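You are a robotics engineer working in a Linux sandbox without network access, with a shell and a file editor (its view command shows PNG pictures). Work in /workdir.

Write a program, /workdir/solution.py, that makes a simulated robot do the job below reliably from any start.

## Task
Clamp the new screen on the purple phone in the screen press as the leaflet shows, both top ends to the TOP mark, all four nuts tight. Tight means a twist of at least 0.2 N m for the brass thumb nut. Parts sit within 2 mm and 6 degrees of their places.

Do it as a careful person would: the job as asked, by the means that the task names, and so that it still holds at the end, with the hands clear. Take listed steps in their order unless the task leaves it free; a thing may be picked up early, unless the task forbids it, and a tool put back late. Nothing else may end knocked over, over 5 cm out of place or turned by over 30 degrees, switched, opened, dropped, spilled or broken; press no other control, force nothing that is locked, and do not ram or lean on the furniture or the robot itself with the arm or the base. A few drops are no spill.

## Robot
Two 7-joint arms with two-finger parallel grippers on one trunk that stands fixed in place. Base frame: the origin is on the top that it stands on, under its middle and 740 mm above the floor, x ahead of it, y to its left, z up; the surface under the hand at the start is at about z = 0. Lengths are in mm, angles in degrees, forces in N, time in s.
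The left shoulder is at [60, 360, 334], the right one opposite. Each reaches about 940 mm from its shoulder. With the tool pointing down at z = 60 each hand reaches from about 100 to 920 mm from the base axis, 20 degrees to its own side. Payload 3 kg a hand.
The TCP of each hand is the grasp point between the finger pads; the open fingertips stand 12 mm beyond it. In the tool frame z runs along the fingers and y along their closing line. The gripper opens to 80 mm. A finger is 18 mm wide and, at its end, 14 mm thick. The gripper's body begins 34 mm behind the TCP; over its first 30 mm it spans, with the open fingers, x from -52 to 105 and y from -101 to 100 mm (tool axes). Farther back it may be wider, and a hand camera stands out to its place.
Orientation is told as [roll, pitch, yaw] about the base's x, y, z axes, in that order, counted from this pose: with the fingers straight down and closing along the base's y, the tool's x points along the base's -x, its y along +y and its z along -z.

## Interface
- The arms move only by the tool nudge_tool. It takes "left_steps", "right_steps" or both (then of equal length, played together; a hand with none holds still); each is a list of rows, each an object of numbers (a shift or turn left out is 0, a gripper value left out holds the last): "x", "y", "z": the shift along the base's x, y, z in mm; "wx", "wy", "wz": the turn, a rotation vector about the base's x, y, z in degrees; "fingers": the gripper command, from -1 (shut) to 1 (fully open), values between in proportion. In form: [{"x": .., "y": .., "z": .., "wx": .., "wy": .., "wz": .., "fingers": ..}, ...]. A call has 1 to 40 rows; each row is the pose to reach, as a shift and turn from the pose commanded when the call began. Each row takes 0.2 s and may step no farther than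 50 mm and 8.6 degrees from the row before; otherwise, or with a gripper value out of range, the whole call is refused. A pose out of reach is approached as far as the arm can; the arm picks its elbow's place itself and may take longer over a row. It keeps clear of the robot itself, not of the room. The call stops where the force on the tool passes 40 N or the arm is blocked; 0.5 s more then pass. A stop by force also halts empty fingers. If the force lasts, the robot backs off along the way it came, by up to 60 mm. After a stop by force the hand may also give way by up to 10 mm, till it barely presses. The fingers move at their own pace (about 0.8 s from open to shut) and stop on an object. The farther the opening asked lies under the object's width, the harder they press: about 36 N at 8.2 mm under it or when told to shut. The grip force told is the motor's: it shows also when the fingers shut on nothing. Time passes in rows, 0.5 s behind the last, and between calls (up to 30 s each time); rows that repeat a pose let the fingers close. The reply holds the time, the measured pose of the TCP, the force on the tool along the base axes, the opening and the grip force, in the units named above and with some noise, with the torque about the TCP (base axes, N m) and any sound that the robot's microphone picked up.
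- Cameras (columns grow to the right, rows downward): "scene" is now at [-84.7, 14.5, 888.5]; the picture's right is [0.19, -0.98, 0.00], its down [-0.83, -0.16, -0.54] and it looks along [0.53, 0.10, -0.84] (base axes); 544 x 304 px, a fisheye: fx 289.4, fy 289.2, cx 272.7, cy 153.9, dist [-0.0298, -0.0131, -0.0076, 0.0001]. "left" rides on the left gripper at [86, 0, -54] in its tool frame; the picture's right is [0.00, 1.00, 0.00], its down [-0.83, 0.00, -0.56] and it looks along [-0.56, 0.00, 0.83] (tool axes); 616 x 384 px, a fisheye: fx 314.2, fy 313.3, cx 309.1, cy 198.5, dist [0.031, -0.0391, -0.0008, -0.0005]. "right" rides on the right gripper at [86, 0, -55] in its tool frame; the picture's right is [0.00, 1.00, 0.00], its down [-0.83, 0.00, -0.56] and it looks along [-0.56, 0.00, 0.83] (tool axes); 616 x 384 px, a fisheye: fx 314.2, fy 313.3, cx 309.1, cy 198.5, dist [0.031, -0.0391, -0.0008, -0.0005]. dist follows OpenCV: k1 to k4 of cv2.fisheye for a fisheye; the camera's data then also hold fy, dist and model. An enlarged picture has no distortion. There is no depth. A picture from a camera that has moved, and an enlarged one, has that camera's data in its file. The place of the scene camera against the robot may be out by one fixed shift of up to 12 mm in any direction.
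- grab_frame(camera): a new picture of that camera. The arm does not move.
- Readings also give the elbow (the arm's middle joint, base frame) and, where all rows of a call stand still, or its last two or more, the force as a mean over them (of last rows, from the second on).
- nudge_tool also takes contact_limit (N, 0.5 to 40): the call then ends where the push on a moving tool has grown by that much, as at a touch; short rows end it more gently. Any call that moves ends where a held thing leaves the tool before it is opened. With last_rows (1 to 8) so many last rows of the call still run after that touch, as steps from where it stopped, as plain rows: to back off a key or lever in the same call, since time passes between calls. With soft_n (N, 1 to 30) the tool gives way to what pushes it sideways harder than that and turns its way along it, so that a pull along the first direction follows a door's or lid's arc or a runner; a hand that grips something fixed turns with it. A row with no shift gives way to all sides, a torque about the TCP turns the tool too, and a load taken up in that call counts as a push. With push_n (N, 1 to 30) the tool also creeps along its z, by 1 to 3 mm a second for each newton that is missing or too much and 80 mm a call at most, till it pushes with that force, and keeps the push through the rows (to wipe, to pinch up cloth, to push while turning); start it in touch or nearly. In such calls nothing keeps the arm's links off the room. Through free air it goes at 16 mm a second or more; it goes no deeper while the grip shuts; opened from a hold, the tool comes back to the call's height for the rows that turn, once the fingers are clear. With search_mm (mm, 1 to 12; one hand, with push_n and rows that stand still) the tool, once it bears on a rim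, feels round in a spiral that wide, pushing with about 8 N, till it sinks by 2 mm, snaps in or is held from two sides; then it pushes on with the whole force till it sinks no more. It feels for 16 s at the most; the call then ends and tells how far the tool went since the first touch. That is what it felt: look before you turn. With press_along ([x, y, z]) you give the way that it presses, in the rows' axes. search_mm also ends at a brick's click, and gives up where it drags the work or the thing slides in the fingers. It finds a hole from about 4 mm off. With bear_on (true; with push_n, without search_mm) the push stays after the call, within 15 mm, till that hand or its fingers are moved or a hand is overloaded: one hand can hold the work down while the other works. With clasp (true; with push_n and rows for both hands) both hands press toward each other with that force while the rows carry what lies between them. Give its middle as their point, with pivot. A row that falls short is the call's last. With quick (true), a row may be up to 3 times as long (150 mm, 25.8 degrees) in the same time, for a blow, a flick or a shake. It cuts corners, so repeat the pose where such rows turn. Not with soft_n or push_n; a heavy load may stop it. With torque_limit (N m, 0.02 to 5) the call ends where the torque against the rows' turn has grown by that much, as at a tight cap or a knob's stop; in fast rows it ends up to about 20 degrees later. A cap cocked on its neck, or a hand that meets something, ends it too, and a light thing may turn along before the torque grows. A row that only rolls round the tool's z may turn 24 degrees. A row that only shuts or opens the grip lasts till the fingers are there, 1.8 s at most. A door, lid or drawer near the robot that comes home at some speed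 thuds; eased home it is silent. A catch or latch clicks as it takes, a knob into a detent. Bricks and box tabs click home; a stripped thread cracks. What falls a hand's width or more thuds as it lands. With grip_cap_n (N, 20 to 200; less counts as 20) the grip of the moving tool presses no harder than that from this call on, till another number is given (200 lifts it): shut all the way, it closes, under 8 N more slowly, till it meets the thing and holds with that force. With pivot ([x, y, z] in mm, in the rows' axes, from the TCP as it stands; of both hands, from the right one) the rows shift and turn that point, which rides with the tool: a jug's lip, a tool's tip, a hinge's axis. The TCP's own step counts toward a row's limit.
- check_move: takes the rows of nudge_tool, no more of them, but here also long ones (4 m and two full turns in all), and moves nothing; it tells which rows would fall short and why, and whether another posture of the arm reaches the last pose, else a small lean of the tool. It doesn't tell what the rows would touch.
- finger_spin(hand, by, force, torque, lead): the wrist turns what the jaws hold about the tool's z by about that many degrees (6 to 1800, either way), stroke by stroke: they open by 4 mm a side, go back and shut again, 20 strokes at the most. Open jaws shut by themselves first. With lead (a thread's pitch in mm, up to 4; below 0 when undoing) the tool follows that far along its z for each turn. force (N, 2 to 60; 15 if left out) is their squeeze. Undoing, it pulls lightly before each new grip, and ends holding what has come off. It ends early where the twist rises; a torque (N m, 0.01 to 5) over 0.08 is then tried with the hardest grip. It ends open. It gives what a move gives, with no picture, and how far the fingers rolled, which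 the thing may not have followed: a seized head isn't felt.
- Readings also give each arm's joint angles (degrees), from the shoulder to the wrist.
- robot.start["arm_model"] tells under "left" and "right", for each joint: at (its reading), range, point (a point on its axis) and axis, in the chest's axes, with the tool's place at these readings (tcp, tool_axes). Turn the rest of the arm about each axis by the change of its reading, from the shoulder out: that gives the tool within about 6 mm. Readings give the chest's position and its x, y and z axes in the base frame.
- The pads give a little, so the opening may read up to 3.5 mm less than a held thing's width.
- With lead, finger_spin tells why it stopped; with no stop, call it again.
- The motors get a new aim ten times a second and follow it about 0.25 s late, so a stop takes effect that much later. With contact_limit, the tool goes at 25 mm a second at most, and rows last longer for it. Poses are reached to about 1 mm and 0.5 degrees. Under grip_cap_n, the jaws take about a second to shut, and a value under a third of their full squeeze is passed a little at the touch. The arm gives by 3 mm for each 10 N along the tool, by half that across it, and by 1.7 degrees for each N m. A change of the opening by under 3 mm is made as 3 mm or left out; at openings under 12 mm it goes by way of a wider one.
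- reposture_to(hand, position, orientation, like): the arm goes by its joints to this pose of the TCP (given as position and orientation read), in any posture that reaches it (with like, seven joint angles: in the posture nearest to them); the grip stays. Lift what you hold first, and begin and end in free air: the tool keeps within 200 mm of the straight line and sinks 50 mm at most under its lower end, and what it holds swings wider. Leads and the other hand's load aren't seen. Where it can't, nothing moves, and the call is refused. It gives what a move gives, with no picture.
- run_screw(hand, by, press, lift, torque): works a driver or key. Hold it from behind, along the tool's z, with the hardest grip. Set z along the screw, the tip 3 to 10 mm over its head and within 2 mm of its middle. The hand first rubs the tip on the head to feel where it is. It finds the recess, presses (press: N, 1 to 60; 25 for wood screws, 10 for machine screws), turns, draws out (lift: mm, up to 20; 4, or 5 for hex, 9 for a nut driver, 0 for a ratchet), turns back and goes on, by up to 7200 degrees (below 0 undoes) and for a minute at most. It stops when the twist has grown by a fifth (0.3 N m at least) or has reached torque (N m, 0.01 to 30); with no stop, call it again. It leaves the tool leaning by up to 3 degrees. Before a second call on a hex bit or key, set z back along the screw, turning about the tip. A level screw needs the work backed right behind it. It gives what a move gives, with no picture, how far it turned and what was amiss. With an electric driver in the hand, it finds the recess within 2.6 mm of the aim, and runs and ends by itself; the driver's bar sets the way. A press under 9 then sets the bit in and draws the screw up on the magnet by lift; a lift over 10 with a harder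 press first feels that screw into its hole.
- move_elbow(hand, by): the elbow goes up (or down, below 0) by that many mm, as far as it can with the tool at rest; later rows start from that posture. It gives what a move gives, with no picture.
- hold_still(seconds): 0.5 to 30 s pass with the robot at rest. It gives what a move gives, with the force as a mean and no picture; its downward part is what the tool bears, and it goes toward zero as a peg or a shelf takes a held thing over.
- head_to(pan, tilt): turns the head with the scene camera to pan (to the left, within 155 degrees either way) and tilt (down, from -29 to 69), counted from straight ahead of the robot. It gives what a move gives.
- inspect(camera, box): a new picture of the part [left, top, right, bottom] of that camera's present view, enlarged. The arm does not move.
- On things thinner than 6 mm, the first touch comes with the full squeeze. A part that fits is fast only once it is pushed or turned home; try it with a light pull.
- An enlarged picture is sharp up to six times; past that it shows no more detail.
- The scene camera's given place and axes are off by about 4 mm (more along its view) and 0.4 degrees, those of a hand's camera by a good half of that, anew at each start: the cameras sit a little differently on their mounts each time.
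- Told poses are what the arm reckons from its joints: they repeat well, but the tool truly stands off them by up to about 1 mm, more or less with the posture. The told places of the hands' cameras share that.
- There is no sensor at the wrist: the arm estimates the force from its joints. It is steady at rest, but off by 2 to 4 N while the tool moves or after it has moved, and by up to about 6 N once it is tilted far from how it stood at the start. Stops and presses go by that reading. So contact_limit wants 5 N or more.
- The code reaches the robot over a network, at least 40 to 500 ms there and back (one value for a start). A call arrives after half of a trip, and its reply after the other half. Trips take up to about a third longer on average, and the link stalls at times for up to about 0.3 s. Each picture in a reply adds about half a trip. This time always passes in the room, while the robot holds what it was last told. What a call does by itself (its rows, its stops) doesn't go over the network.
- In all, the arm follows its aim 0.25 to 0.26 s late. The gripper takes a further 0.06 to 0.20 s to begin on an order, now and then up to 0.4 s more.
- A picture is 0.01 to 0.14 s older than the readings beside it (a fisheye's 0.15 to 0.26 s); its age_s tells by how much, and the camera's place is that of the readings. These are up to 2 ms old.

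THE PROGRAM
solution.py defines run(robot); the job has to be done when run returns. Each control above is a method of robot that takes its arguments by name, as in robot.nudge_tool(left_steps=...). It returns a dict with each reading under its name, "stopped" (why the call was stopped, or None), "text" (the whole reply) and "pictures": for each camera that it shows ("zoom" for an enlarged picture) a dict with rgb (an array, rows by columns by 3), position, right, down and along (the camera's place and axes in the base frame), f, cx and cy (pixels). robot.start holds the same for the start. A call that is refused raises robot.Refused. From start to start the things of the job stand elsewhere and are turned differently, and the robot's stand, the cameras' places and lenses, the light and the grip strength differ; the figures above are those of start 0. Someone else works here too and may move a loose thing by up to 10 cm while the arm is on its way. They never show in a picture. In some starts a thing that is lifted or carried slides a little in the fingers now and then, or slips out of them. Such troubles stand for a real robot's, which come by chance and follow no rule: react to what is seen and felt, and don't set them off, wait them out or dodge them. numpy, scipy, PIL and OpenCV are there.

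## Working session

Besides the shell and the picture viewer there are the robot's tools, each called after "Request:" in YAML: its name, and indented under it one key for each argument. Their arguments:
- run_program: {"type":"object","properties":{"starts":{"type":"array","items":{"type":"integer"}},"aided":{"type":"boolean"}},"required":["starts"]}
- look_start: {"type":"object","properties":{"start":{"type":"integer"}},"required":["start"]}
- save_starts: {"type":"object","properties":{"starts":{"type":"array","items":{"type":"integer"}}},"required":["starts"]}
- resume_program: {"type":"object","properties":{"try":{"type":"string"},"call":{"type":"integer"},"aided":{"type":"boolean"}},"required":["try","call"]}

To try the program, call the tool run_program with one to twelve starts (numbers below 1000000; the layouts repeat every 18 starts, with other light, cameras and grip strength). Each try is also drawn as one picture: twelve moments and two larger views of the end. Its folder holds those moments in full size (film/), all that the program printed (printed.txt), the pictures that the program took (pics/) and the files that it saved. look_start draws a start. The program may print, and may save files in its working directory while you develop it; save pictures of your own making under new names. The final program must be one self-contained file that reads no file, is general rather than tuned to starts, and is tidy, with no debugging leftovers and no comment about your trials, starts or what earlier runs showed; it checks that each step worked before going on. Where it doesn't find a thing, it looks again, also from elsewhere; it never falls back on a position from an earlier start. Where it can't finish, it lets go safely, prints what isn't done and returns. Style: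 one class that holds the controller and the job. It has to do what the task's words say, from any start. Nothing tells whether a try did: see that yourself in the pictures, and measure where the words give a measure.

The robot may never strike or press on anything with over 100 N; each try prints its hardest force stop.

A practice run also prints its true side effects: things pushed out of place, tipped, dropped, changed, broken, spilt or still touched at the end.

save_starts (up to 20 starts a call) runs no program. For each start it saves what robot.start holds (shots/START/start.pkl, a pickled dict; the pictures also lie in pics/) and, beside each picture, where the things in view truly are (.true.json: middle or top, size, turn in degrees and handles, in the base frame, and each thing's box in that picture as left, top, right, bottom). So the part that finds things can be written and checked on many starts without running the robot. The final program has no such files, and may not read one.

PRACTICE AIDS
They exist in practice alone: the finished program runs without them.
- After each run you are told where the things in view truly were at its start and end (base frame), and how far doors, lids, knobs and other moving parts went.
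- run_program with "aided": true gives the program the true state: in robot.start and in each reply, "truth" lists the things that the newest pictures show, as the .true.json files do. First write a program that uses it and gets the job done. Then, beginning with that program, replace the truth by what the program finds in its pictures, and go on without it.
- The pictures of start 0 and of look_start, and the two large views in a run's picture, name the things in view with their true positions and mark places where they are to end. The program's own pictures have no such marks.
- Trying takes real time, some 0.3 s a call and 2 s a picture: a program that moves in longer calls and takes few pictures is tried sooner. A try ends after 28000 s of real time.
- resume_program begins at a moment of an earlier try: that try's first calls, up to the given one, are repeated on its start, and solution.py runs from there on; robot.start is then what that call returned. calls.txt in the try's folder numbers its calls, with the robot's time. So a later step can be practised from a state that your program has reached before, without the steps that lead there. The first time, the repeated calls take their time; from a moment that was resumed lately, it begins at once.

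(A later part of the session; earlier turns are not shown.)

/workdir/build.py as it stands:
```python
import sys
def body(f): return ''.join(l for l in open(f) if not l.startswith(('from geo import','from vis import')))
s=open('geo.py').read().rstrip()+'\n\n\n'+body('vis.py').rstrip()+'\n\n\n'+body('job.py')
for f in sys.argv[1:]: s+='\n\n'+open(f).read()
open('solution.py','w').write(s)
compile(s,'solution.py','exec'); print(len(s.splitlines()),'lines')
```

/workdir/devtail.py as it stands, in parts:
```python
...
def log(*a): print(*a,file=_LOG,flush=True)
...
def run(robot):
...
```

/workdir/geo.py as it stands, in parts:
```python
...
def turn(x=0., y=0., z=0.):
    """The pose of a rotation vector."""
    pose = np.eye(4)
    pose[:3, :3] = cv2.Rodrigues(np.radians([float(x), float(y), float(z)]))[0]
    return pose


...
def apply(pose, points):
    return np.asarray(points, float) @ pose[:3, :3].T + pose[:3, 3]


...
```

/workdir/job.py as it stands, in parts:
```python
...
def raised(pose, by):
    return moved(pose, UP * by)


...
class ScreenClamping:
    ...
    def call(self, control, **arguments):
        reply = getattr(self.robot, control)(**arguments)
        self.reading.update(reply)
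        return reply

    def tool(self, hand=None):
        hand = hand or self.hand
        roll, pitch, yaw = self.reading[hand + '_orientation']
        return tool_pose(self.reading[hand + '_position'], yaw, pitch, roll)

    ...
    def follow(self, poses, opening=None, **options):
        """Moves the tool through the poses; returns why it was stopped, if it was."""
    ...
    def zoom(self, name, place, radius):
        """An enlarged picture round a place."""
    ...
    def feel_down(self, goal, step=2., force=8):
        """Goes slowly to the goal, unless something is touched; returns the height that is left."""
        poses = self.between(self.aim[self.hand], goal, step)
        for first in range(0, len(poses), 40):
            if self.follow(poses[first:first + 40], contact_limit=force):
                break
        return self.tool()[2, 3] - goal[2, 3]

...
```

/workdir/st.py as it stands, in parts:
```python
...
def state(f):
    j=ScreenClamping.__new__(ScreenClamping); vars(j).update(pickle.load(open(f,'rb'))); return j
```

Request:
run_program:
  starts: [9,10,16,1]
  aided: true

```text
start 9: the program ran to its end; ended at 246 s after 177 calls; force stops 0; side effects: sp sleeve2 is still touched; picture: runs/015_start9/film.png
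truly, at the start (base frame, mm): purple phone body middle [273.0, 170.0, 14.0], turned -88.0 degrees; replacement screen middle [358.0, 170.0, 11.0], turned -92.0 degrees; yellow pressure pad middle [475.0, 257.0, 8.0], turned -162.0 degrees; red clamp bar middle [303.0, -215.0, 8.0], turned -90.0 degrees; red clamp bar middle [232.0, -273.0, 8.0], turned -86.0 degrees; white stop sleeve middle [496.0, -156.0, 14.0], turned 95.0 degrees; thick washer middle [268.0, -330.0, 12.0], turned -90.0 degrees; white stop sleeve middle [489.0, -217.0, 14.0], turned -55.0 degrees; thick washer middle [268.0, -375.0, 12.0], turned -90.0 degrees; white stop sleeve middle [474.0, 48.0, 14.0], turned 52.0 degrees; thick washer middle [328.0, -330.0, 12.0], turned -90.0 degrees; white stop sleeve middle [396.0, 80.0, 14.0], turned 99.0 degrees; thick washer middle [328.0, -375.0, 12.0], turned -90.0 degrees; brass thumb nut middle [436.0, -118.0, 11.0], turned 133.0 degrees; brass thumb nut middle [370.0, -265.0, 11.0], turned 89.0 degrees; brass thumb nut middle [507.0, -408.0, 8.0], turned 106.0 degrees
truly, at the end (base frame, mm): purple phone body middle [313.0, -65.0, 21.0], turned -90.0 degrees; replacement screen middle [313.0, -65.0, 26.0], turned -90.0 degrees; yellow pressure pad middle [313.0, -66.0, 32.0], turned 90.0 degrees; red clamp bar middle [303.0, -215.0, 8.0], turned -90.0 degrees; red clamp bar middle [232.0, -273.0, 8.0], turned -86.0 degrees; white stop sleeve middle [496.0, -156.0, 14.0], turned 95.0 degrees; white stop sleeve middle [489.0, -217.0, 14.0], turned -55.0 degrees; white stop sleeve middle [451.0, 96.0, 47.0], turned 69.0 degrees; white stop sleeve middle [365.0, -103.0, 26.0], turned 100.0 degrees; brass thumb nut middle [436.0, -118.0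, 11.0], turned 133.0 degrees; brass thumb nut middle [370.0, -265.0, 11.0], turned 89.0 degrees; brass thumb nut middle [507.0, -408.0, 8.0], turned 106.0 degrees; brass thumb nut middle [227.0, -389.0, 11.0], turned -101.0 degrees; grey parts mat middle [358.0, -65.0, 6.0], turned -90.0 degrees; screen press base middle [313.0, -65.0, 31.0], turned -90.0 degrees; screen press leaflet middle [618.0, -65.0, 133.0], turned -90.0 degrees
there is no free way for the right hand
there is no free way for the right hand
there is no free way for the right hand
there is no free way for the right hand
there is no free way for the right hand
ution.py", line 1307, in do_step
    raise RuntimeError('the %s could not be put in place' % kind)
RuntimeError: the sleeve could not be put in place

calls {'calls': 177, 'pics': 33} cpu 27 real 394

start 10: the program ran to its end; ended at 519 s after 351 calls; force stops 0; side effects: sp nut0 is still touched; picture: runs/015_start10/film.png
truly, at the start (base frame, mm): purple phone body middle [273.0, 220.0, 14.0], turned -88.0 degrees; replacement screen middle [358.0, 220.0, 11.0], turned -92.0 degrees; yellow pressure pad middle [485.0, 257.0, 8.0], turned 158.0 degrees; red clamp bar middle [303.0, -165.0, 8.0], turned -90.0 degrees; red clamp bar middle [303.0, -220.0, 8.0], turned -88.0 degrees; white stop sleeve middle [474.0, 13.0, 14.0], turned 114.0 degrees; thick washer middle [268.0, -280.0, 12.0], turned -90.0 degrees; white stop sleeve middle [434.0, 156.0, 14.0], turned -15.0 degrees; thick washer middle [268.0, -325.0, 12.0], turned -90.0 degrees; white stop sleeve middle [403.0, -128.0, 14.0], turned -113.0 degrees; thick washer middle [328.0, -280.0, 12.0], turned -90.0 degrees; white stop sleeve middle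 [412.0, 22.0, 14.0], turned -80.0 degrees; thick washer middle [328.0, -325.0, 12.0], turned -90.0 degrees; brass thumb nut middle [472.0, 68.0, 11.0], turned -31.0 degrees; brass thumb nut middle [443.0, -215.0, 11.0], turned 134.0 degrees; brass thumb nut middle [213.0, -314.0, 9.0], turned -137.0 degrees
truly, at the end (base frame, mm): purple phone body middle [314.0, -15.0, 21.0], turned -90.0 degrees; replacement screen middle [313.0, -15.0, 26.0], turned -90.0 degrees; yellow pressure pad middle [314.0, -15.0, 32.0], turned 90.0 degrees; red clamp bar middle [314.0, -53.0, 42.0], turned 90.0 degrees; red clamp bar middle [314.0, 23.0, 42.0], turned 90.0 degrees; white stop sleeve middle [262.0, 23.0, 26.0], turned -67.0 degrees; thick washer middle [262.0, -53.0, 49.0], turned -114.0 degrees; white stop sleeve middle [366.0, -53.0, 26.0], turned -20.0 degrees; white stop sleeve middle [366.0, 22.0, 26.0], turned -113.0 degrees; thick washer middle [365.0, -53.0, 49.0], turned -89.0 degrees; white stop sleeve middle [261.0, -54.0, 26.0], turned -80.0 degrees; thick washer middle [365.0, 23.0, 49.0], turned -90.0 degrees; brass thumb nut middle [365.0, -52.0, 70.0], turned -31.0 degrees; brass thumb nut middle [443.0, -215.0, 11.0], turned 134.0 degrees; brass thumb nut middle [213.0, -314.0, 9.0], turned -137.0 degrees; brass thumb nut middle [496.0, -259.0, 11.0], turned -141.0 degrees
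there is no free way for the right hand
the washer is not where it was
calls {'calls': 351, 'pics': 81} cpu 57 real 858

start 16: the program ran to its end; ended at 121 s after 67 calls; force stops 0; side effects: none; picture: runs/015_start16/film.png
truly, at the start (base frame, mm): purple phone body middle [273.0, 270.0, 14.0], turned -88.0 degrees; replacement screen middle [358.0, 270.0, 11.0], turned -92.0 degrees; yellow pressure pad middle [443.0, 270.0, 8.0], turned -87.0 degrees; red clamp bar middle [254.0, -118.0, 8.0], turned 88.0 degrees; red clamp bar middle [303.0, -170.0, 8.0], turned -88.0 degrees; white stop sleeve middle [480.0, -60.0, 14.0], turned -132.0 degrees; thick washer middle [268.0, -230.0, 12.0], turned -90.0 degrees; white stop sleeve middle [410.0, -143.0, 14.0], turned 124.0 degrees; thick washer middle [268.0, -275.0, 12.0], turned -90.0 degrees; white stop sleeve middle [413.0, -46.0, 14.0], turned 79.0 degrees; thick washer middle [328.0, -230.0, 12.0], turned -90.0 degrees; white stop sleeve middle [424.0, 172.0, 14.0], turned 174.0 degrees; thick washer middle [328.0, -275.0, 12.0], turned -90.0 degrees; brass thumb nut middle [479.0, -183.0, 11.0], turned 114.0 degrees; brass thumb nut middle [371.0, -116.0, 11.0], turned -69.0 degrees; brass thumb nut middle [430.0, -314.0, 10.0], turned -78.0 degrees
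truly, at the end (base frame, mm): purple phone body middle [313.0, 35.0, 21.0], turned -90.0 degrees; replacement screen middle [332.0, 118.0, 26.0], turned -111.0 degrees; yellow pressure pad middle [443.0, 270.0, 8.0], turned -87.0 degrees; red clamp bar middle [254.0, -118.0, 8.0], turned 88.0 degrees; red clamp bar middle [303.0, -170.0, 8.0], turned -88.0 degrees; white stop sleeve middle [480.0, -60.0, 14.0], turned -132.0 degrees; thick washer middle [268.0, -230.0, 12.0], turned -90.0 degrees; white stop sleeve middle [410.0, -143.0, 14.0], turned 124.0 degrees; thick washer middle [268.0, -275.0, 12.0], turned -90.0 degrees; white stop sleeve middle [413.0, -46.0, 14.0], turned 79.0 degrees; thick washer middle [328.0, -230.0, 12.0], turned -90.0 degrees; white stop sleeve middle [424.0, 172.0, 14.0], turned 174.0 degrees; thick washer middle [328.0, -275.0, 12.0], turned -90.0 degrees; brass thumb nut middle [479.0, -183.0, 11.0], turned 114.0 degrees; brass thumb nut middle [371.0, -116.0, 11.0], turned -69.0 degrees; brass thumb nut middle [430.0, -314.0, 10.0], turned -78.0 degrees
a move was stopped in row 9 (right hand): the held thing left the tool; the commanded pose is now the measured one
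the screen is not where it was
there is no way to take the screen
there is no way to take the screen
ution.py", line 1307, in do_step
    raise RuntimeError('the %s could not be put in place' % kind)
RuntimeError: the screen could not be put in place

calls {'calls': 67, 'pics': 17} cpu 53 real 209

start 1: the program ran to its end; ended at 454 s after 354 calls; force stops 0; side effects: none; picture: runs/015_start1/film.png
truly, at the start (base frame, mm): purple phone body middle [223.0, 170.0, 14.0], turned -88.0 degrees; replacement screen middle [308.0, 170.0, 11.0], turned -92.0 degrees; yellow pressure pad middle [424.0, 240.0, 8.0], turned -146.0 degrees; red clamp bar middle [220.0, -206.0, 8.0], turned -104.0 degrees; red clamp bar middle [253.0, -270.0, 8.0], turned -88.0 degrees; white stop sleeve middle [427.0, -1.0, 14.0], turned 175.0 degrees; thick washer middle [218.0, -330.0, 12.0], turned -90.0 degrees; white stop sleeve middle [428.0, -180.0, 14.0], turned -32.0 degrees; thick washer middle [218.0, -375.0, 12.0], turned -90.0 degrees; white stop sleeve middle [365.0, -71.0, 14.0], turned 89.0 degrees; thick washer middle [278.0, -330.0, 12.0], turned -90.0 degrees; white stop sleeve middle [444.0, 26.0, 14.0], turned 1.0 degrees; thick washer middle [278.0, -375.0, 12.0], turned -90.0 degrees; brass thumb nut middle [441.0, -257.0, 11.0], turned 58.0 degrees; brass thumb nut middle [377.0, -152.0, 11.0], turned 72.0 degrees; brass thumb nut middle [349.0, -307.0, 11.0], turned 10.0 degrees
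truly, at the end (base frame, mm): replacement screen middle [263.0, -65.0, 26.0], turned -90.0 degrees; yellow pressure pad middle [263.0, -64.0, 32.0], turned -89.0 degrees; red clamp bar middle [263.0, -28.0, 42.0], turned -90.0 degrees; red clamp bar middle [263.0, -103.0, 42.0], turned -90.0 degrees; white stop sleeve middle [211.0, -27.0, 26.0], turned -67.0 degrees; thick washer middle [218.0, -330.0, 12.0], turned -90.0 degrees; white stop sleeve middle [211.0, -103.0, 26.0], turned 150.0 degrees; thick washer middle [218.0, -375.0, 12.0], turned -90.0 degrees; white stop sleeve middle [315.0, -27.0, 26.0], turned 89.0 degrees; thick washer middle [278.0, -330.0, 12.0], turned -90.0 degrees; white stop sleeve middle [315.0, -103.0, 26.0], turned -24.0 degrees; thick washer middle [278.0, -375.0, 12.0], turned -90.0 degrees; brass thumb nut middle [441.0, -257.0, 11.0], turned 58.0 degrees; brass thumb nut middle [377.0, -152.0, 11.0], turned 72.0 degrees; brass thumb nut middle [349.0, -307.0, 11.0], turned 10.0 degrees; brass thumb nut middle [410.0, -410.0, 9.0], turned 159.0 degrees
there is no free way for the right hand
there is no free way for the left hand
the left hand finds no place to look from
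the left hand finds no place to look from
the left hand finds no place to look from
ution.py", line 1307, in do_step
    raise RuntimeError('the %s could not be put in place' % kind)
RuntimeError: the washer could not be put in place

calls {'calls': 354, 'pics': 53} cpu 51 real 746
```

```bash
cd /workdir; tail -32 runs/015_start9/log.txt | cut -c1-330 | grep -v "^  File\|^    " ; echo; grep -n "out of reach" runs/015_start9/log.txt | cut -c1-420 | head -5
```

```text
PLAN 0.6s sleeve [452.    96.01  16.1 ] right cost 0.15 pick [452.    96.01  28.4 ] yaw 0.1 lean [0. 0.] put [260.49 -27.3   38.3 ] yaw -179.7 lean [-0.  0.]
   #166 t236 nudge_tool r  p[452.0, 95.7, 110.8] o[0.1, -0.1, 0.0] F[2.2, 0.6, 0.0] w79.8 g0 el[238, -226, 573] q7=60 q4=116
   #167 inspect {'camera': 'right', 'box': [199, 65, 419, 285]}
STOCK 0.4s 
PLAN 0.5s sleeve [451.56  95.55  14.  ] right cost 0.15 pick [451.56  95.55  26.3 ] yaw -0.0 lean [ 0. -0.] put [260.49 -27.3   38.3 ] yaw -179.7 lean [-0.  0.]
   #169 t238 nudge_tool r  p[451.6, 95.5, 49.4] o[0.0, 0.0, 0.0] F[1.7, -0.1, 1.8] w21.5 g0 el[260, -206, 542] q7=62 q4=114
   #170 inspect {'camera': 'right', 'box': [237, 179, 381, 323]}
  fit pick sleeve 0.85 d[0.9  0.08 0.  ] r[ 0. -0. -0.]
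   #171 t242 nudge_tool r {'contact_limit': 8} p[452.6, 95.6, 26.4] o[0.0, 0.0, 0.0] F[2.0, 0.7, 2.8] w21.5 g0 el[267, -199, 528] q7=62 q4=113
FELT d[ 0.14 -0.02  0.1 ] r[-0.  0.  0.]
   #172 t243 nudge_tool r {'grip_cap_n': 200} p[452.6, 95.6, 26.4] o[0.0, 0.0, 0.0] F[2.0, 0.7, 3.0] w12.5 g28 el[267, -199, 528] q7=62 q4=113
   #173 t245 nudge_tool r  p[452.2, 95.9, 59.6] o[0.1, -0.1, 0.0] F[1.6, 0.1, 0.8] w12.5 g28 el[256, -209, 547] q7=61 q4=115
   #174 out of reach [260.35 -27.28  94.9 ] yaw -179.7 lean [ 0. -0.] right hand would fall short: row 23, 24 (row 23: joint 7 at its end (1 is at the shoulder); short by 2.0 mm and 69.0 degrees; another posture of the arm reaches the last pose)
   #175 out of reach [260.35 -27.28  94.9 ] yaw -179.7 lean [ 0. -0.] right hand would fall short: row 25, 26 (row 25: joint 7 at its end (1 is at the shoulder); short by 2.0 mm and 69.0 degrees; another posture of the arm reaches the last pose)
   #176 out of reach [260.35 -27.28  94.9 ] yaw -179.7 lean [ 0. -0.] right hand would fall short: row 27, 28 (row 27: joint 7 at its end (1 is at the shoulder); short by 1.0 mm and 69.0 degrees; another posture of the arm reaches the last pose)
   #177 out of reach [260.35 -27.28  94.9 ] yaw -179.7 lean [ 0. -0.] right hand would fall short: row 23, 24, 25, 26, 27, 28 (row 23: the arm would meet the robot's body; short by 1.0 mm and 69.0 degrees; another posture of the arm reaches the last pose)
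PRINT there is no free way for the right hand
Traceback (most recent call last):
RuntimeError: the sleeve could not be put in place

PRINT calls {'calls': 177, 'pics': 33} cpu 27 real 394

111:   #63 out of reach [474.96 256.66  49.3 ] yaw -161.8 lean [-0.  0.] right hand would fall short: row 23, 24 (row 23: joint 7 at its end (1 is at the shoulder); short by 1.0 mm and 71.0 degrees; another posture of the arm reaches the last pose)
112:   #64 out of reach [474.96 256.66  49.3 ] yaw -161.8 lean [-0.  0.] right hand would fall short: row 24, 25 (row 24: joint 7 at its end (1 is at the shoulder); short by 1.0 mm and 71.0 degrees; another posture of the arm reaches the last pose)
113:   #65 out of reach [474.96 256.66  49.3 ] yaw -161.8 lean [-0.  0.] right hand would fall short: row 29, 30 (row 29: joint 7 at its end (1 is at the shoulder); short by 2.0 mm and 71.0 degrees; another posture of the arm reaches the last pose)
114:   #66 out of reach [474.96 256.66  49.3 ] yaw -161.8 lean [-0.  0.] right hand would fall short: row 23, 24, 25, 26, 27, 28, 29, 30, 31 (row 23: the arm would meet the robot's body; short by 2.0 mm and 52.0 degrees; another posture of the arm reaches the last pose)
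194:   #117 out of reach [260.92 -27.17  94.8 ] yaw -179.6 lean [ 0.  -0.1] right hand would fall short: row 23, 24 (row 23: joint 7 at its end (1 is at the shoulder); short by 2.0 mm and 69.0 degrees; another posture of the arm reaches the last pose)
```

```bash
cd /workdir && awk '/===== screen/{c++} c==1' runs/015_start16/log.txt | cut -c1-260 | head -60
```

```text
===== screen [0. 0.] call 40
PLAN 0.0s screen [357.92 269.54  11.  ] right cost 0.37 pick [357.92 269.54  21.5 ] yaw 87.8 lean [ 0. -0.] put [312.98  35.15  36.  ] yaw 89.7 lean [ 0. -0.]
   #42 t66 nudge_tool r  p[357.7, 269.1, 130.7] o[-0.2, -0.1, 90.0] F[0.2, -2.0, 0.3] w80.0 g0 el[235, -152, 515] q7=-12 q4=91
   #43 inspect {'camera': 'right', 'box': [163, 10, 455, 302]}
STOCK 0.8s 
     screen [358.14 269.71  11.  ] yaw -92.2 tilt 0.0 0.99 TRUE [358.0, 270.0, 11.0] yaw -92.0 tilt 0 
     pad [443.17 269.11   8.  ] yaw 93.2 tilt 0.0 1.01 TRUE [443.0, 270.0, 8.0] yaw -87.0 tilt 0
PLAN 0.0s screen [358.14 269.71  11.  ] right cost 0.37 pick [358.14 269.71  21.5 ] yaw 87.8 lean [ 0. -0.] put [312.98  35.15  36.  ] yaw 89.7 lean [ 0. -0.]
   #45 t68 nudge_tool r  p[357.7, 268.9, 49.8] o[0.1, 0.1, 88.1] F[0.2, -1.8, 0.2] w71.0 g0 el[247, -131, 473] q7=-9 q4=89
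   #46 inspect {'camera': 'right', 'box': [115, 0, 499, 384]}
  fit pick screen 0.81 d[-0.3   0.53 -0.  ] r[-0.    0.   -0.04]
   #47 t72 nudge_tool r {'contact_limit': 8} p[357.6, 269.9, 21.5] o[0.1, 0.0, 87.7] F[1.7, -1.3, 0.9] w71.0 g0 el[249, -123, 456] q7=-8 q4=88
FELT d[-0.23 -0.34  0.  ] r[ 0.    0.1  -0.06]
   #48 t73 nudge_tool r {'grip_cap_n': 22} p[357.2, 270.1, 21.3] o[0.1, 0.0, 87.6] F[1.8, -1.2, 0.9] w63.0 g23 el[249, -123, 456] q7=-8 q4=88
   #49 t75 nudge_tool r  p[357.5, 269.8, 59.2] o[0.1, 0.0, 87.6] F[-0.2, -2.3, -1.1] w63.0 g23 el[245, -133, 478] q7=-8 q4=89
   #51 t78 nudge_tool r  p[316.2, 59.2, 87.7] o[-0.2, 0.1, 89.4] F[-0.8, -0.4, 0.3] w0.0 g15 el[202, -248, 606] q7=-14 q4=138 STOP stopped in row 9 (right hand): the held thing left the tool; the commanded pose is now the
PRINT a move was stopped in row 9 (right hand): the held thing left the tool; the commanded pose is now the measured one
   #52 t79 nudge_tool r  p[316.3, 59.3, 87.7] o[-0.2, 0.1, 89.4] F[-0.7, -0.5, 0.5] w8.0 g0 el[202, -248, 606] q7=-14 q4=138
   #53 t81 nudge_tool r  p[316.0, 59.2, 124.8] o[-0.2, 0.1, 89.4] F[0.0, -0.6, -1.5] w8.0 g0 el[177, -263, 623] q7=-18 q4=139
PLAN 0.0s screen [316.88  59.34  29.  ] None
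PLAN 0.3s screen [316.88  59.34  29.  ] None
   #55 t89 nudge_tool r  p[316.4, 58.7, 149.3] o[-0.1, -0.1, 14.9] F[-0.4, -1.4, -0.1] w80.0 g0 el[147, -265, 634] q7=49 q4=139
   #56 inspect {'camera': 'right', 'box': [164, 10, 455, 301]}
STOCK 2.1s 
     screen [330.2  107.59  16.18] yaw -107.7 tilt 5.2 0.73 TRUE [332.0, 118.0, 26.0] yaw -111.0 tilt 18 
     sleeve [412.65 -46.68  14.  ] yaw 0.0 tilt 0.0 0.95 TRUE [413.0, -46.0, 14.0] yaw 79.0 tilt 0 
     sleeve [424.18 171.9   14.  ] yaw 0.0 tilt 0.0 0.91 TRUE [424.0, 172.0, 14.0] yaw 174.0 tilt 0
   #58 t93 nudge_tool r  p[316.7, 59.3, 219.1] o[0.0, -0.1, 14.9] F[-1.0, -1.3, 0.0] w80.0 g0 el[102, -290, 650] q7=44 q4=137
   #59 inspect {'camera': 'right', 'box': [126, 0, 491, 364]}
STOCK 3.2s 
     screen [332.39 119.79  24.48] yaw -110.5 tilt 14.3 0.96 TRUE [332.0, 118.0, 26.0] yaw -111.0 tilt 18 
     screen [330.04 109.32  17.25] yaw -108.6 tilt 5.0 0.84 TRUE [332.0, 118.0, 26.0] yaw -111.0 tilt 18 
     pad [443.14 268.96   8.  ] yaw 92.9 tilt 0.0 1.02 TRUE [443.0, 270.0, 8.0] yaw -87.0 tilt 0 
     bar [ 253.15 -118.11    8.  ] yaw 177.2 tilt 0.0 0.84 TRUE [254.0, -118.0, 8.0] yaw 88.0 tilt 0 
     nut [ 369.9  -116.09   10.5 ] yaw 0.0 tilt 0.0 0.96 TRUE [371.0, -116.0, 11.0] yaw -69.0 tilt 0 
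     sleeve [479.07 -60.81  14.  ] yaw 0.0 tilt 0.0 0.95 TRUE [480.0, -60.0, 14.0] yaw -132.0 tilt 0 
     sleeve [423.99 171.21  14.  ] yaw 0.0 tilt 0.0 0.91 TRUE [424.0, 172.0, 14.0] yaw 174.0 tilt 0 
     sleeve [412.28 -46.6   14.  ] yaw 0.0 tilt 0.0 0.98 TRUE [413.0, -46.0, 14.0] yaw 79.0 tilt 0 
     washer [374.58  76.75   7.04] yaw 129.5 tilt 14.6 0.64 TRUE [328.0, -230.0, 12.0] yaw -90.0 tilt 0 
     washer [344.03  62.38  19.98] yaw 57.3 tilt 13.7 0.72 TRUE [328.0, -230.0, 12.0] yaw -90.0 tilt 0
PRINT the screen is not where it was
   #60 t98 nudge_tool r  p[316.7, 59.1, 224.3] o[-0.1, -0.1, 14.9] F[0.1, -2.1, -0.5] w80.0 g0 el[98, -292, 651] q7=43 q4=137
PLAN 0.0s screen [330.04 109.32  17.25] None
PLAN 0.5s screen [330.04 109.32  17.25] None
   #62 t105 nudge_tool r  p[329.9, 109.3, 137.1] o[-0.1, -0.1, 14.9] F[-1.3, -0.8, -0.1] w80.0 g0 el[181, -236, 611] q7=55 q4=129
   #63 inspect {'camera': 'right', 'box': [163, 9, 455, 301]}
STOCK 1.7s 
     screen [330.87 109.62  16.35] yaw -107.3 tilt 4.3 0.72 TRUE [332.0, 118.0, 26.0] yaw -111.0 tilt 18 
     sleeve [424.22 171.94  14.  ] yaw 0.0 tilt 0.0 0.86 TRUE [424.0, 172.0, 14.0] yaw 174.0 tilt 0
PLAN 0.0s screen [330.87 109.62  16.35] None
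PLAN 0.4s screen [330.87 109.62  16.35] None
PRINT there is no way to take the screen
   #64 t114 nudge_tool r  p[329.8, 109.2, 142.1] o[-0.1, -0.1, 14.9] F[-0.5, -1.0, 0.3] w80.0 g0 el[179, -238, 613] q7=55 q4=129
PLAN 0.0s screen [330.87 109.62  16.35] None
PLAN 0.5s screen [330.87 109.62  16.35] None
   #66 t121 nudge_tool r  p[330.9, 109.2, 137.0] o[0.0, 0.2, 15.2] F[-1.2, -1.2, 1.4] w80.0 g0 el[183, -236, 610] q7=54 q4=129
   #67 inspect {'camera': 'right', 'box': [164, 10, 454, 300]}
STOCK 1.4s 
     screen [330.81 109.44  16.63] yaw -107.5 tilt 4.7 0.73 TRUE [332.0, 118.0, 26.0] yaw -111.0 tilt 18 
     sleeve [424.74 172.16  14.  ] yaw 0.0 tilt 0.0 0.87 TRUE [424.0, 172.0, 14.0] yaw 174.0 tilt 0
```

View /workdir/runs/015_start16/film.png

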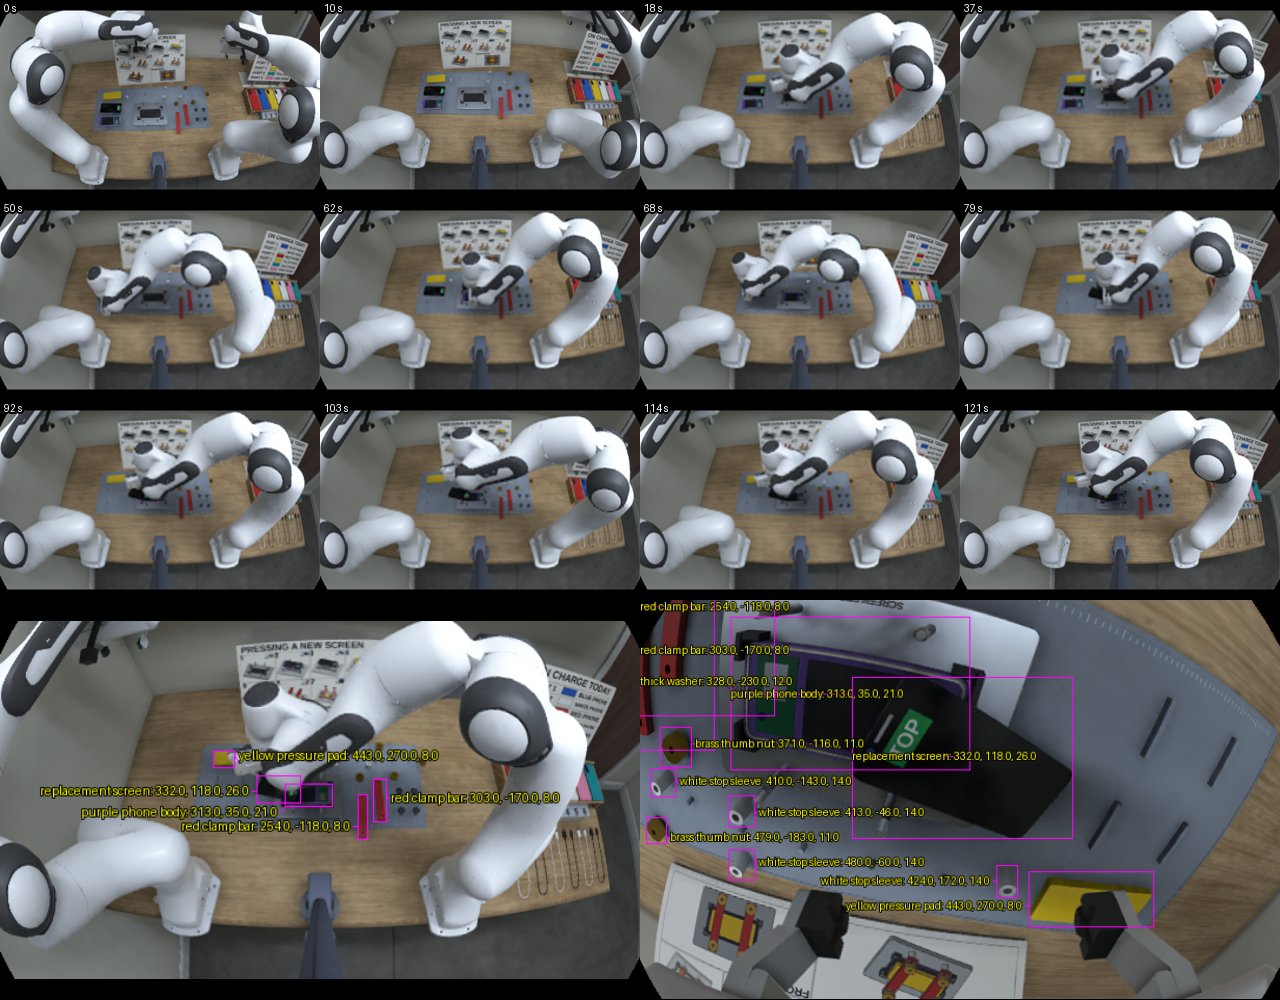

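```bash
cd /workdir && grep -n "out of reach\|PRINT" runs/015_start1/log.txt | cut -c1-300 | head -14; ls runs/015_start16/pics | tail -8; grep -n "CAL\|=====" runs/015_start1/log.txt | tail -4; grep -n "PRINT\|=====" runs/015_start10/log.txt | tail -12
```

```text
177:   #108 out of reach [210.63 -26.78  94.9 ] yaw -179.9 lean [ 0.  -0.2] right hand would fall short: row 23, 24 (row 23: the arm would meet the robot's body; short by 2.0 mm and 77.0 degrees; another posture of the arm reaches the last pose)
178:   #109 out of reach [210.63 -26.78  94.9 ] yaw -179.9 lean [ 0.  -0.2] right hand would fall short: row 25, 26 (row 25: the arm would meet the robot's body; short by 2.0 mm and 77.0 degrees; another posture of the arm reaches the last pose)
179:   #110 out of reach [210.63 -26.78  94.9 ] yaw -179.9 lean [ 0.  -0.2] right hand would fall short: row 26, 27 (row 26: the arm would meet the robot's body; short by 2.0 mm and 77.0 degrees; another posture of the arm reaches the last pose)
180:   #111 out of reach [210.63 -26.78  94.9 ] yaw -179.9 lean [ 0.  -0.2] right hand would fall short: row 23, 24, 25, 26, 27, 28, 29, 30 (row 23: the arm would meet the robot's body; short by 1.0 mm and 69.0 degrees; another posture of the arm reaches the last pose)
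181:PRINT there is no free way for the right hand
290:   #186 out of reach [262.92 -65.29 141.5 ] yaw 165.5 lean [0. 0.] left hand would fall short: row 35, 36 (row 35: the arm would meet the robot's body; short by 1.0 mm and 76.0 degrees; another posture of the arm reaches the last pose)
291:   #187 out of reach [262.92 -65.29 141.5 ] yaw 165.5 lean [0. 0.] left hand would fall short: row 24, 25, 26, 27, 28, 29 (row 24: the arm would meet the robot's body; short by 3.0 mm and 61.0 degrees; another posture of the arm reaches the last pose)
292:   #188 out of reach [262.92 -65.29 141.5 ] yaw 165.5 lean [0. 0.] left hand would fall short: row 36, 37 (row 36: the arm would meet the robot's body; short by 1.0 mm and 76.0 degrees; another posture of the arm reaches the last pose)
293:   #189 out of reach [262.92 -65.29 141.5 ] yaw 165.5 lean [0. 0.] left hand would fall short: row 25, 26, 27, 28, 29, 30 (row 25: the arm would meet the robot's body; short by 3.0 mm and 61.0 degrees; another posture of the arm reaches the last pose)
372:   #241 out of reach [ 278.05 -376.11  106.5 ] yaw 120.0 lean [0. 0.] left hand would fall short: row 9 (row 9: the arm would meet the other arm; short by 39.0 mm and 7.0 degrees; no clear posture reaches the last pose from here; it does with the tool turned by [-13.0, -7.0, 0.0] degrees about t
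373:   #242 out of reach [ 278.05 -376.11  106.5 ] yaw 120.0 lean [0. 0.] left hand would fall short: row 10 (row 10: the arm would meet the other arm; short by 39.0 mm and 7.0 degrees; no clear posture reaches the last pose from here; it does with the tool turned by [-13.0, -7.0, 0.0] degrees about
374:   #243 out of reach [ 278.05 -376.11  106.5 ] yaw 120.0 lean [0. 0.] left hand would fall short: row 13 (row 13: the arm would meet the other arm; short by 30.0 mm and 5.0 degrees; no clear posture reaches the last pose from here; it does with the tool turned by [-13.0, -7.0, 0.0] degrees about
375:   #244 out of reach [ 278.05 -376.11  106.5 ] yaw 120.0 lean [0. 0.] left hand would fall short: row 17 (row 17: the arm would meet the other arm; short by 30.0 mm and 0.0 degrees; no clear posture reaches the last pose from here; it does with the tool turned by [-13.0, -7.0, 0.0] degrees about
376:   #245 out of reach [ 278.05 -376.11  106.5 ] yaw 150.0 lean [0. 0.] left hand would fall short: row 9 (row 9: the arm would meet the other arm; short by 39.0 mm and 3.0 degrees; no clear posture reaches the last pose from here; it does with the tool turned by [-14.0, -4.0, 0.0] degrees about t
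068_zoom.json
068_zoom.png
072_zoom.json
072_zoom.png
078_zoom.json
078_zoom.png
084_zoom.json
084_zoom.png
284:===== bar [38.  0.] call 181
301:CAL left d[-1.85 -0.59 -1.37] r[-0.14 -0.15 -0.08] [263.32 -66.13  16.5 ] yaw -89.8 tilt 0.0 1.3s
334:===== bar [-38.   0.] call 218
367:===== washer [38. 52.] call 240
229:===== sleeve [-38.  52.] call 140
260:===== bar [38.  0.] call 161
281:PRINT there is no free way for the right hand
318:===== bar [-38.   0.] call 200
351:===== washer [38. 52.] call 220
411:===== washer [-38. -52.] call 262
430:PRINT the washer is not where it was
465:===== washer [ 38. -52.] call 289
509:===== washer [-38.  52.] call 315
541:===== nut [38. 52.] call 336
567:===== end call 351
568:PRINT calls {'calls': 351, 'pics': 81} cpu 57 real 858
```

```bash
cd /workdir && sed -n '411,432p;541,567p' runs/015_start10/log.txt | cut -c1-200; grep -h "INHAND\|fit confirm\|fit pick\|PRESS" runs/015_start10/log.txt | cut -c1-75 | sed 's/  */ /g' | awk '{printf "%s | ", $0} /confirm/{print ""}'
```

```text
===== washer [-38. -52.] call 262
PLAN 0.4s washer [ 267.83 -324.29   11.5 ] left cost 0.65 pick [ 267.83 -324.29   21.3 ] yaw 180.0 lean [0. 0.] put [261.79  22.57  58.3 ] yaw -179.9 lean [-0.  0.]
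PLAN 0.4s washer [ 327.9  -324.34   11.5 ] left cost 0.69 pick [ 327.9  -324.34   21.3 ] yaw 180.0 lean [0. 0.] put [261.79  22.57  58.3 ] yaw -179.9 lean [-0.  0.]
PLAN 0.4s washer [ 267.9  -279.19   11.5 ] left cost 0.65 pick [ 267.9  -279.19   21.3 ] yaw 180.0 lean [0. 0.] put [261.79  22.57  58.3 ] yaw -179.9 lean [-0.  0.]
PLAN 0.4s washer [ 327.94 -279.19   11.5 ] left cost 0.65 pick [ 327.94 -279.19   21.3 ] yaw 180.0 lean [0. 0.] put [261.79  22.57  58.3 ] yaw -179.9 lean [-0.  0.]
   #264 t397 nudge_tool l  p[327.5, -278.9, 106.0] o[0.0, 0.1, 179.9] F[-0.6, 1.0, 0.9] w79.8 g0 el[267, 157, 485] q7=-91 q4=90
   #265 inspect {'camera': 'left', 'box': [197, 64, 417, 284]}
STOCK 0.6s 
     washer [ 327.95 -324.3    11.5 ] yaw 0.0 tilt 0.0 1.02 TRUE [328.0, -325.0, 12.0] yaw -90.0 tilt 0 
     washer [ 265.24 -325.08    8.96] yaw 0.0 tilt 0.0 1.00 TRUE [268.0, -325.0, 12.0] yaw -90.0 tilt 0 
     washer [ 267.89 -279.13   11.5 ] yaw 0.0 tilt 0.0 1.00 TRUE [268.0, -280.0, 12.0] yaw -90.0 tilt 0
   #267 t399 nudge_tool l  p[327.3, -279.6, 201.5] o[0.0, 0.1, 179.9] F[-0.3, 0.5, 1.2] w79.8 g0 el[250, 176, 525] q7=-94 q4=90
   #268 inspect {'camera': 'left', 'box': [124, 0, 489, 365]}
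STOCK 1.5s 
     nut [ 214.89 -312.58   11.93] yaw -178.7 tilt 18.7 0.92 TRUE [213.0, -314.0, 9.0] yaw -137.0 tilt 18 
     washer [284.86 -81.48  19.72] yaw 55.9 tilt 11.7 0.62 TRUE [365.0, -53.0, 49.0] yaw -90.0 tilt 0 
     washer [ 267.79 -323.8    11.5 ] yaw 0.0 tilt 0.0 0.95 TRUE [268.0, -325.0, 12.0] yaw -90.0 tilt 0 
     washer [ 263.67 -278.92    4.5 ] yaw 0.0 tilt 0.0 0.96 TRUE [268.0, -280.0, 12.0] yaw -90.0 tilt 0 
     washer [ 327.89 -323.88   11.5 ] yaw 0.0 tilt 0.0 0.92 TRUE [328.0, -325.0, 12.0] yaw -90.0 tilt 0
PRINT the washer is not where it was
   #269 t402 nudge_tool l  p[327.5, -279.6, 206.2] o[0.0, 0.1, 179.9] F[-0.3, 0.1, 1.3] w79.8 g0 el[250, 177, 527] q7=-94 q4=89
PLAN 0.5s washer [284.86 -81.48  19.72] None
===== nut [38. 52.] call 336
PLAN 0.2s nut [ 443.73 -215.92   10.5 ] left cost 0.30 pick [ 443.73 -215.92   18.3 ] yaw 180.0 lean [0. 0.] put [365.86 -53.33  65.3 ] yaw -179.9 lean [-0.  0.]
PLAN 0.3s nut [ 498.47 -260.79    7.5 ] left cost 1.33 pick [ 498.47 -260.79   19.3 ] yaw 180.0 lean [0. 0.] put [365.86 -53.33  69.3 ] yaw -179.9 lean [-0.  0.]
PLAN 0.1s nut [473.41  68.66  10.5 ] left cost 0.30 pick [473.41  68.66  18.3 ] yaw -0.0 lean [ 0. -0.] put [365.86 -53.33  65.3 ] yaw 0.1 lean [ 0. -0.]
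PLAN 0.3s nut [ 213.44 -313.     10.27] None
   #338 t503 nudge_tool l  p[459.2, 63.1, 109.1] o[-0.1, 0.0, -23.4] F[-1.1, -0.3, 1.3] w79.8 g0 el[251, 356, 599] q7=39 q4=136
   #339 t505 nudge_tool l  p[472.8, 68.9, 105.2] o[-0.1, 0.1, 0.1] F[-1.7, -0.6, 1.8] w79.8 g0 el[250, 345, 599] q7=58 q4=135
   #340 inspect {'camera': 'left', 'box': [196, 66, 416, 285]}
STOCK 0.7s 
     nut [472.21  69.09  10.5 ] yaw 0.0 tilt 0.0 0.99 TRUE [472.0, 68.0, 11.0] yaw -31.0 tilt 0
PLAN 0.1s nut [472.21  69.09  10.5 ] left cost 0.30 pick [472.21  69.09  18.3 ] yaw -0.0 lean [ 0. -0.] put [365.86 -53.33  65.3 ] yaw 0.1 lean [ 0. -0.]
   #342 t507 nudge_tool l  p[471.5, 69.0, 49.0] o[0.0, 0.0, 0.0] F[-1.8, 1.0, 3.3] w32.8 g0 el[287, 337, 567] q7=66 q4=132
   #343 inspect {'camera': 'left', 'box': [217, 157, 395, 335]}
  fit pick nut 0.90 d[0.07 0.03 0.  ] r[ 0. -0. -0.]
   #344 t511 nudge_tool l {'contact_limit': 8} p[471.8, 68.6, 18.6] o[-0.1, 0.0, 0.0] F[0.1, -0.6, 2.8] w32.8 g0 el[304, 329, 548] q7=68 q4=131
FELT d[-0.48 -0.53  0.3 ] r[-0.1  0.  -0. ]
   #345 t512 nudge_tool l {'grip_cap_n': 200} p[471.8, 68.7, 18.7] o[-0.1, 0.0, 0.0] F[0.3, -0.3, 2.8] w24.5 g23 el[304, 329, 549] q7=68 q4=131
   #346 t514 nudge_tool l  p[472.2, 69.1, 59.2] o[-0.1, 0.0, 0.1] F[-0.7, -0.6, -0.2] w24.5 g23 el[280, 338, 574] q7=64 q4=133
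   #348 t517 nudge_tool l  p[364.2, -52.4, 86.9] o[-0.1, 0.0, 0.0] F[-0.6, 0.5, 1.7] w24.5 g23 el[254, 281, 584] q7=80 q4=132
   #349 inspect {'camera': 'left', 'box': [113, 0, 497, 384]}
   #350 inspect {'camera': 'left', 'box': [216, 206, 394, 384]}
  fit sight_in_hand nut 0.91 d[-0.04  0.57  0.46] r[ 0.24 -0.1   0.  ]
INHAND nut d[0.   0.57 0.43] r[ 0.24 -0.1   0.  ] now [ 0.48  1.01 -7.76] yaw 0.0 tilt 0.3
  fit sight_press press 0.70 d[ 0.56  0.18 -0.17] r[ 0.06 -0.09 -0.03]
PRESS d[ 0.56  0.18 -0.17] r[ 0.06 -0.09 -0.03]
   #351 t518 nudge_tool l  p[365.0, -52.4, 78.2] o[-0.1, 0.0, 0.0] F[-1.4, 0.0, 2.3] w24.5 g24 el[259, 278, 580] q7=81 q4=132
===== end call 351
 fit pick phone 0.76 d[-0.05 -0.33 -0. ] r[0. 0. 0.03] | INHAND phone d[ 0. 0.13 -0.43] r[ 0.03 -0.18 -0.03] now [ 0.49 -0.09 - | PRESS d[0.05 0.25 0.43] r[ 0.04 -0.05 0. ] |  fit confirm phone 0.89 d[ 0.14 -0.06 0.47] r[-0.48 -0.17 0.15] | 
 fit pick screen 0.81 d[0. 0.43 0. ] r[ 0. -0. 0.09] | INHAND screen d[ 0. -0.18 0.46] r[-0.16 -0.11 0.03] now [ 0.13 -0.27 -9 | PRESS d[0.06 0.25 0.34] r[0.05 0.01 0.03] |  fit confirm screen 0.84 d[-0.1 0.15 -0.59] r[ 0.26 -0.42 0.01] | 
 fit pick pad 0.85 d[-0.05 0.23 0. ] r[0. 0. 0.02] | INHAND pad d[ 0.18 -0.26 -0.57] r[-0.26 -1.02 -0.35] now [ 0.23 -0.36 -9.67 | PRESS d[0.08 0.24 0.4 ] r[ 0.07 -0.01 0.03] |  fit confirm pad 0.97 d[ 0.35 -0.37 0.7 ] r[-0.72 0.18 0.19] | 
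 fit pick sleeve 0.95 d[-0.68 0.09 -0. ] r[ 0. -0. 0.] | INHAND sleeve d[ 0. 0.19 -0. ] r[-0.12 0.31 0. ] now [ -0.48 0.2  | PRESS d[0.17 0.67 0.52] r[ 0.04 -0.04 0.08] |  fit confirm sleeve 0.93 d[-0.16 0.79 1.98] r[-0.1 -0.33 -0. ] | 
 fit pick sleeve 0.74 d[0.76 0.32 0. ] r[-0. -0. -0.] | INHAND sleeve d[-1.62 0.23 -0.53] r[ 0.19 -0.19 0. ] now [ -1.91 0.15  | PRESS d[0.66 0.37 0.09] r[0.04 0. 0.49] |  fit confirm sleeve 0.97 d[ 0.92 -0.15 0.9 ] r[-0.11 0. -0.01] | 
 fit pick sleeve 0.85 d[0.67 0.14 0. ] r[-0. -0. -0.] | INHAND sleeve d[-0.81 0.15 0.37] r[ 0.05 0.39 -0. ] now [ -0.85 0.29  | PRESS d[-0.4 0.68 0.57] r[ 0.09 0.04 -0.03] |  fit confirm sleeve 0.91 d[-1.1 0.15 2.39] r[-0.02 -0.16 0.01] | 
 fit pick sleeve 0.81 d[ 1.42 -0.28 0. ] r[-0. -0. -0.] | INHAND sleeve d[-0.39 0.62 0.28] r[0.22 0.43 0. ] now [ -0.99 0.56 -12 | PRESS d[0.17 0.8 0.38] r[-0.06 -0.1 -0.07] |  fit confirm sleeve 0.93 d[-0.6 0.47 1.98] r[ 0.06 -0.32 0.01] | 
 fit pick bar 0.82 d[ 0.2 0.09 -0. ] r[-0. -0. 0.05] |  fit pick bar 0.77 d[-0.25 -0.52 0. ] r[ 0. -0. -0.] | INHAND bar d[ 0. -0.48 1.05] r[ 0.04 -0.1 -0.05] now [-0.36 -0.15 -8.15 | PRESS d[-0.45 0.93 0.57] r[ 0.09 0.02 -0.02] |  fit confirm bar 0.91 d[-0.24 1.81 -0.08] r[-0.25 0.45 0.14] | 
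 fit pick bar 0.88 d[ 0.47 -0.44 -0. ] r[-0. 0. -0.12] | INHAND bar d[0. 0.5 0.38] r[0.06 0. 0.29] now [ 0.08 -0.11 -8.52] yaw  | PRESS d[-0.64 0.93 0.22] r[0.09 0.01 0.11] |  fit confirm bar 0.88 d[-0.28 1.22 -1.05] r[-0.54 0.61 0.17] | 
 fit pick washer 0.95 d[-0.04 0.24 0. ] r[ 0. 0. -0.] | INHAND washer d[ 1.29 -0.56 -0.11] r[-0.96 -0.8 -0.02] now [ 1.01 -0.72 -9 | PRESS d[ 0.13 0.22 -0.06] r[-0. 0.1 -0.04] |  fit confirm washer 0.91 d[-0.5 0.17 -0.18] r[-0.09 0.61 -0. ] | 
 fit pick washer 0.95 d[-0.46 0.01 0. ] r[-0. 0. -0.] | INHAND washer d[-0. -0.2 0.89] r[-0.33 0.73 0.01] now [ 0.36 0.29 -8 | PRESS d[-0.04 -0.13 -0.21] r[ 0.07 0.02 -0.05] |  fit confirm washer 0.93 d[-0.19 0.53 -0.18] r[ 0.16 0.27 -0. ] | 
 fit pick washer 0.85 d[-0.57 -0.68 0. ] r[ 0. -0. 0.] | INHAND washer d[-1.57 -0.63 2.64] r[-1.94 3.53 0.05] now [-0.79 -1.07 -7 | PRESS d[ 0.2 0.18 -0.23] r[ 0.03 0.03 -0.01] | INHAND washer d[-0. 0.26 -1.13] r[-0.53 -2.8 0.01] now [-0.79 -0.81 -8 | PRESS d[ 0.2 -0.18 -0.55] r[ 0.02 0.03 -0.05] |  fit confirm washer 0.94 d[ 0. -0.66 0.05] r[ 0.14 0.3 -0. ] | 
 fit pick washer 0.94 d[-0.19 -0.15 0. ] r[-0. 0. -0.] | INHAND washer d[ 0.9 -0.54 -0.11] r[-0.24 -1.1 -0. ] now [ 1.16 -0.51 -9 | PRESS d[ 0.17 -0.11 -0.24] r[-0.04 0.02 0.05] |  fit confirm washer 0.91 d[-0.45 -0.65 0.03] r[-0.26 0.42 -0. ] | 
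 fit pick nut 0.90 d[0.07 0.03 0. ] r[ 0. -0. -0.] | INHAND nut d[0. 0.57 0.43] r[ 0.24 -0.1 0. ] now [ 0.48 1.01 -7.76] y | PRESS d[ 0.56 0.18 -0.17] r[ 0.06 -0.09 -0.03] | 
```

```bash
cd /workdir && grep -h -A1 "search_mm" runs/015_start*/log.txt | cut -c1-330 | head -20; grep -h -B1 "FELT" runs/015_start10/log.txt runs/015_start1/log.txt| grep -A1 STOP | grep FELT | cut -c1-60 | awk '{printf "%s | ", $0}'
```

```text
   #176 t295 nudge_tool r {'push_n': 8, 'search_mm': 3} p[316.0, -26.9, 37.3] o[-0.6, -0.1, -0.2] F[2.2, -0.1, 2.2] w13.1 g32 el[-7, -121, 546] q7=4 q4=144 STOP stopped in row 1 (right hand): it sank and bears again, or is held from two sides; the com
      TEXT ['the right tool went since the first touch: [0.4, -0.7, -32.1]']
--
   #235 t398 nudge_tool l {'push_n': 8, 'search_mm': 3} p[263.9, -27.4, 51.4] o[0.2, 0.4, -179.7] F[0.4, 2.3, 0.6] w21.4 g32 el[244, 270, 588] q7=-80 q4=144 STOP stopped in row 1 (left hand): it sank and bears again, or is held from two sides; the comm
      TEXT ['the left tool went since the first touch: [1.2, 0.3, -10.0]']
--
   #156 t234 nudge_tool r {'push_n': 8, 'search_mm': 3} p[367.5, 23.1, 38.2] o[-0.1, -0.3, -0.2] F[-0.5, -0.2, 2.3] w12.5 g23 el[196, -203, 586] q7=55 q4=138 STOP stopped in row 1 (right hand): it sank and bears again, or is held from two sides; the com
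      TEXT ['the right tool went since the first touch: [-0.4, 0.3, -32.1]']
--
   #257 t388 nudge_tool l {'push_n': 8, 'search_mm': 3} p[365.1, -52.2, 59.6] o[1.1, 0.6, -180.0] F[-1.1, 0.4, 5.0] w19.0 g23 el[276, 279, 566] q7=-94 q4=132 STOP stopped in row 1 (left hand): it sank and bears again, or is held from two sides; the comm
      TEXT ['the left tool went since the first touch: [-1.7, 0.4, -9.4]']
--
   #305 t455 nudge_tool l {'push_n': 8, 'search_mm': 3} p[260.4, -53.4, 59.9] o[1.3, -3.4, -179.8] F[1.7, 2.1, 3.5] w17.8 g23 el[341, 345, 500] q7=-70 q4=138 STOP stopped in row 1 (left hand): it sank and bears again, or is held from two sides; the comm
      TEXT ['the left tool went since the first touch: [-0.7, -1.0, 0.2]']
--
   #331 t493 nudge_tool l {'push_n': 8, 'search_mm': 3} p[365.0, 22.6, 59.5] o[0.0, 1.3, 179.8] F[0.8, 2.1, 1.8] w19.0 g23 el[321, 401, 525] q7=-83 q4=139 STOP stopped in row 1 (left hand): it sank and bears again, or is held from two sides; the comm
      TEXT ['the left tool went since the first touch: [-1.1, -0.8, 0.2]']
FELT d[0.28 0.24 2.82] r[0.07 0.02 0.01] | FELT d[-0.2   0.11  2.25] r[-0.16 -0.15 -0.23] | FELT d[-0.15  0.31  0.96] r[-0.03  0.09 -0.04] | FELT d[ 0.73 -0.32 33.14] r[0.28 0.04 0.02] | FELT d[ 0.18 -0.37 12.2 ] r[-0.03  0.2   0.09] | FELT d[-0.18 -0.92  3.35] r[-0.04  0.05  0.03] | FELT d[-0.07  0.32  5.18] r[-0.21 -0.04  0.23] | FELT d[-0.49 -0.44  4.29] r[ 0.02  0.16 -0.33] | FELT d[ 0.17  0.38 12.26] r[-0.23  0.18  0.01] | FELT d[-0.05  0.02  1.18] r[ 0.1  -0.03 -0.06] | FELT d[ 0.03 -0.39  1.55] r[0.16 0.07 0.03] | FELT d[ 0.64 -0.47  1.22] r[ 0.13  0.41 -0.08] | FELT d[-0.08  0.11  1.32] r[-0.22  0.33 -0.05] | FELT d[ 0.41  0.69 32.87] r[-0.15 -0.33 -0.11] | FELT d[-0.38 -0.88  1.58] r[-0.02 -0.04 -0.06] | FELT d[-0.28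 -0.78 11.5 ] r[-0.16 -0.03  0.04] | 
```

```bash
cd /workdir && cat > mk.py <<'EOF'
import sys,subprocess
# mk.py state.pkl : dev build that resumes from a saved state
open('_res.py','w').write('RESUME=%r\n'%open(sys.argv[1],'rb').read())
subprocess.run(['python','build.py','devtail.py','exp.py','_res.py'])
EOF
cat > exp.py <<'EOF'
def job(j):
    p=j.aim[j.hand]
    def T():
        j.zoom(j.hand, apply(j.tool(), (0, 0, 15)), 40)
        log('   TRUTH',[(t['name'],t['centre'],t['yaw'],t['tilt']) for t in j.reading.get('truth',[]) if 'nut' in t['name'] and t['centre'][2]>30])
    T()
    j.feel_down(raised(p,-13),1,6); T()
    for k in range(2):
        p=j.aim[j.hand]
        j.follow([p@turn(z=a) for a in range(10,91,10)],push_n=4); j.aim[j.hand]=j.tool(); T()
    for k in range(4):
        j.call('finger_spin',hand=j.hand,by=720,force=15,torque=0.3,lead=1); T()
EOF
python mk.py runs/015_start10/state_351.pkl
```

```text
1411 lines
```

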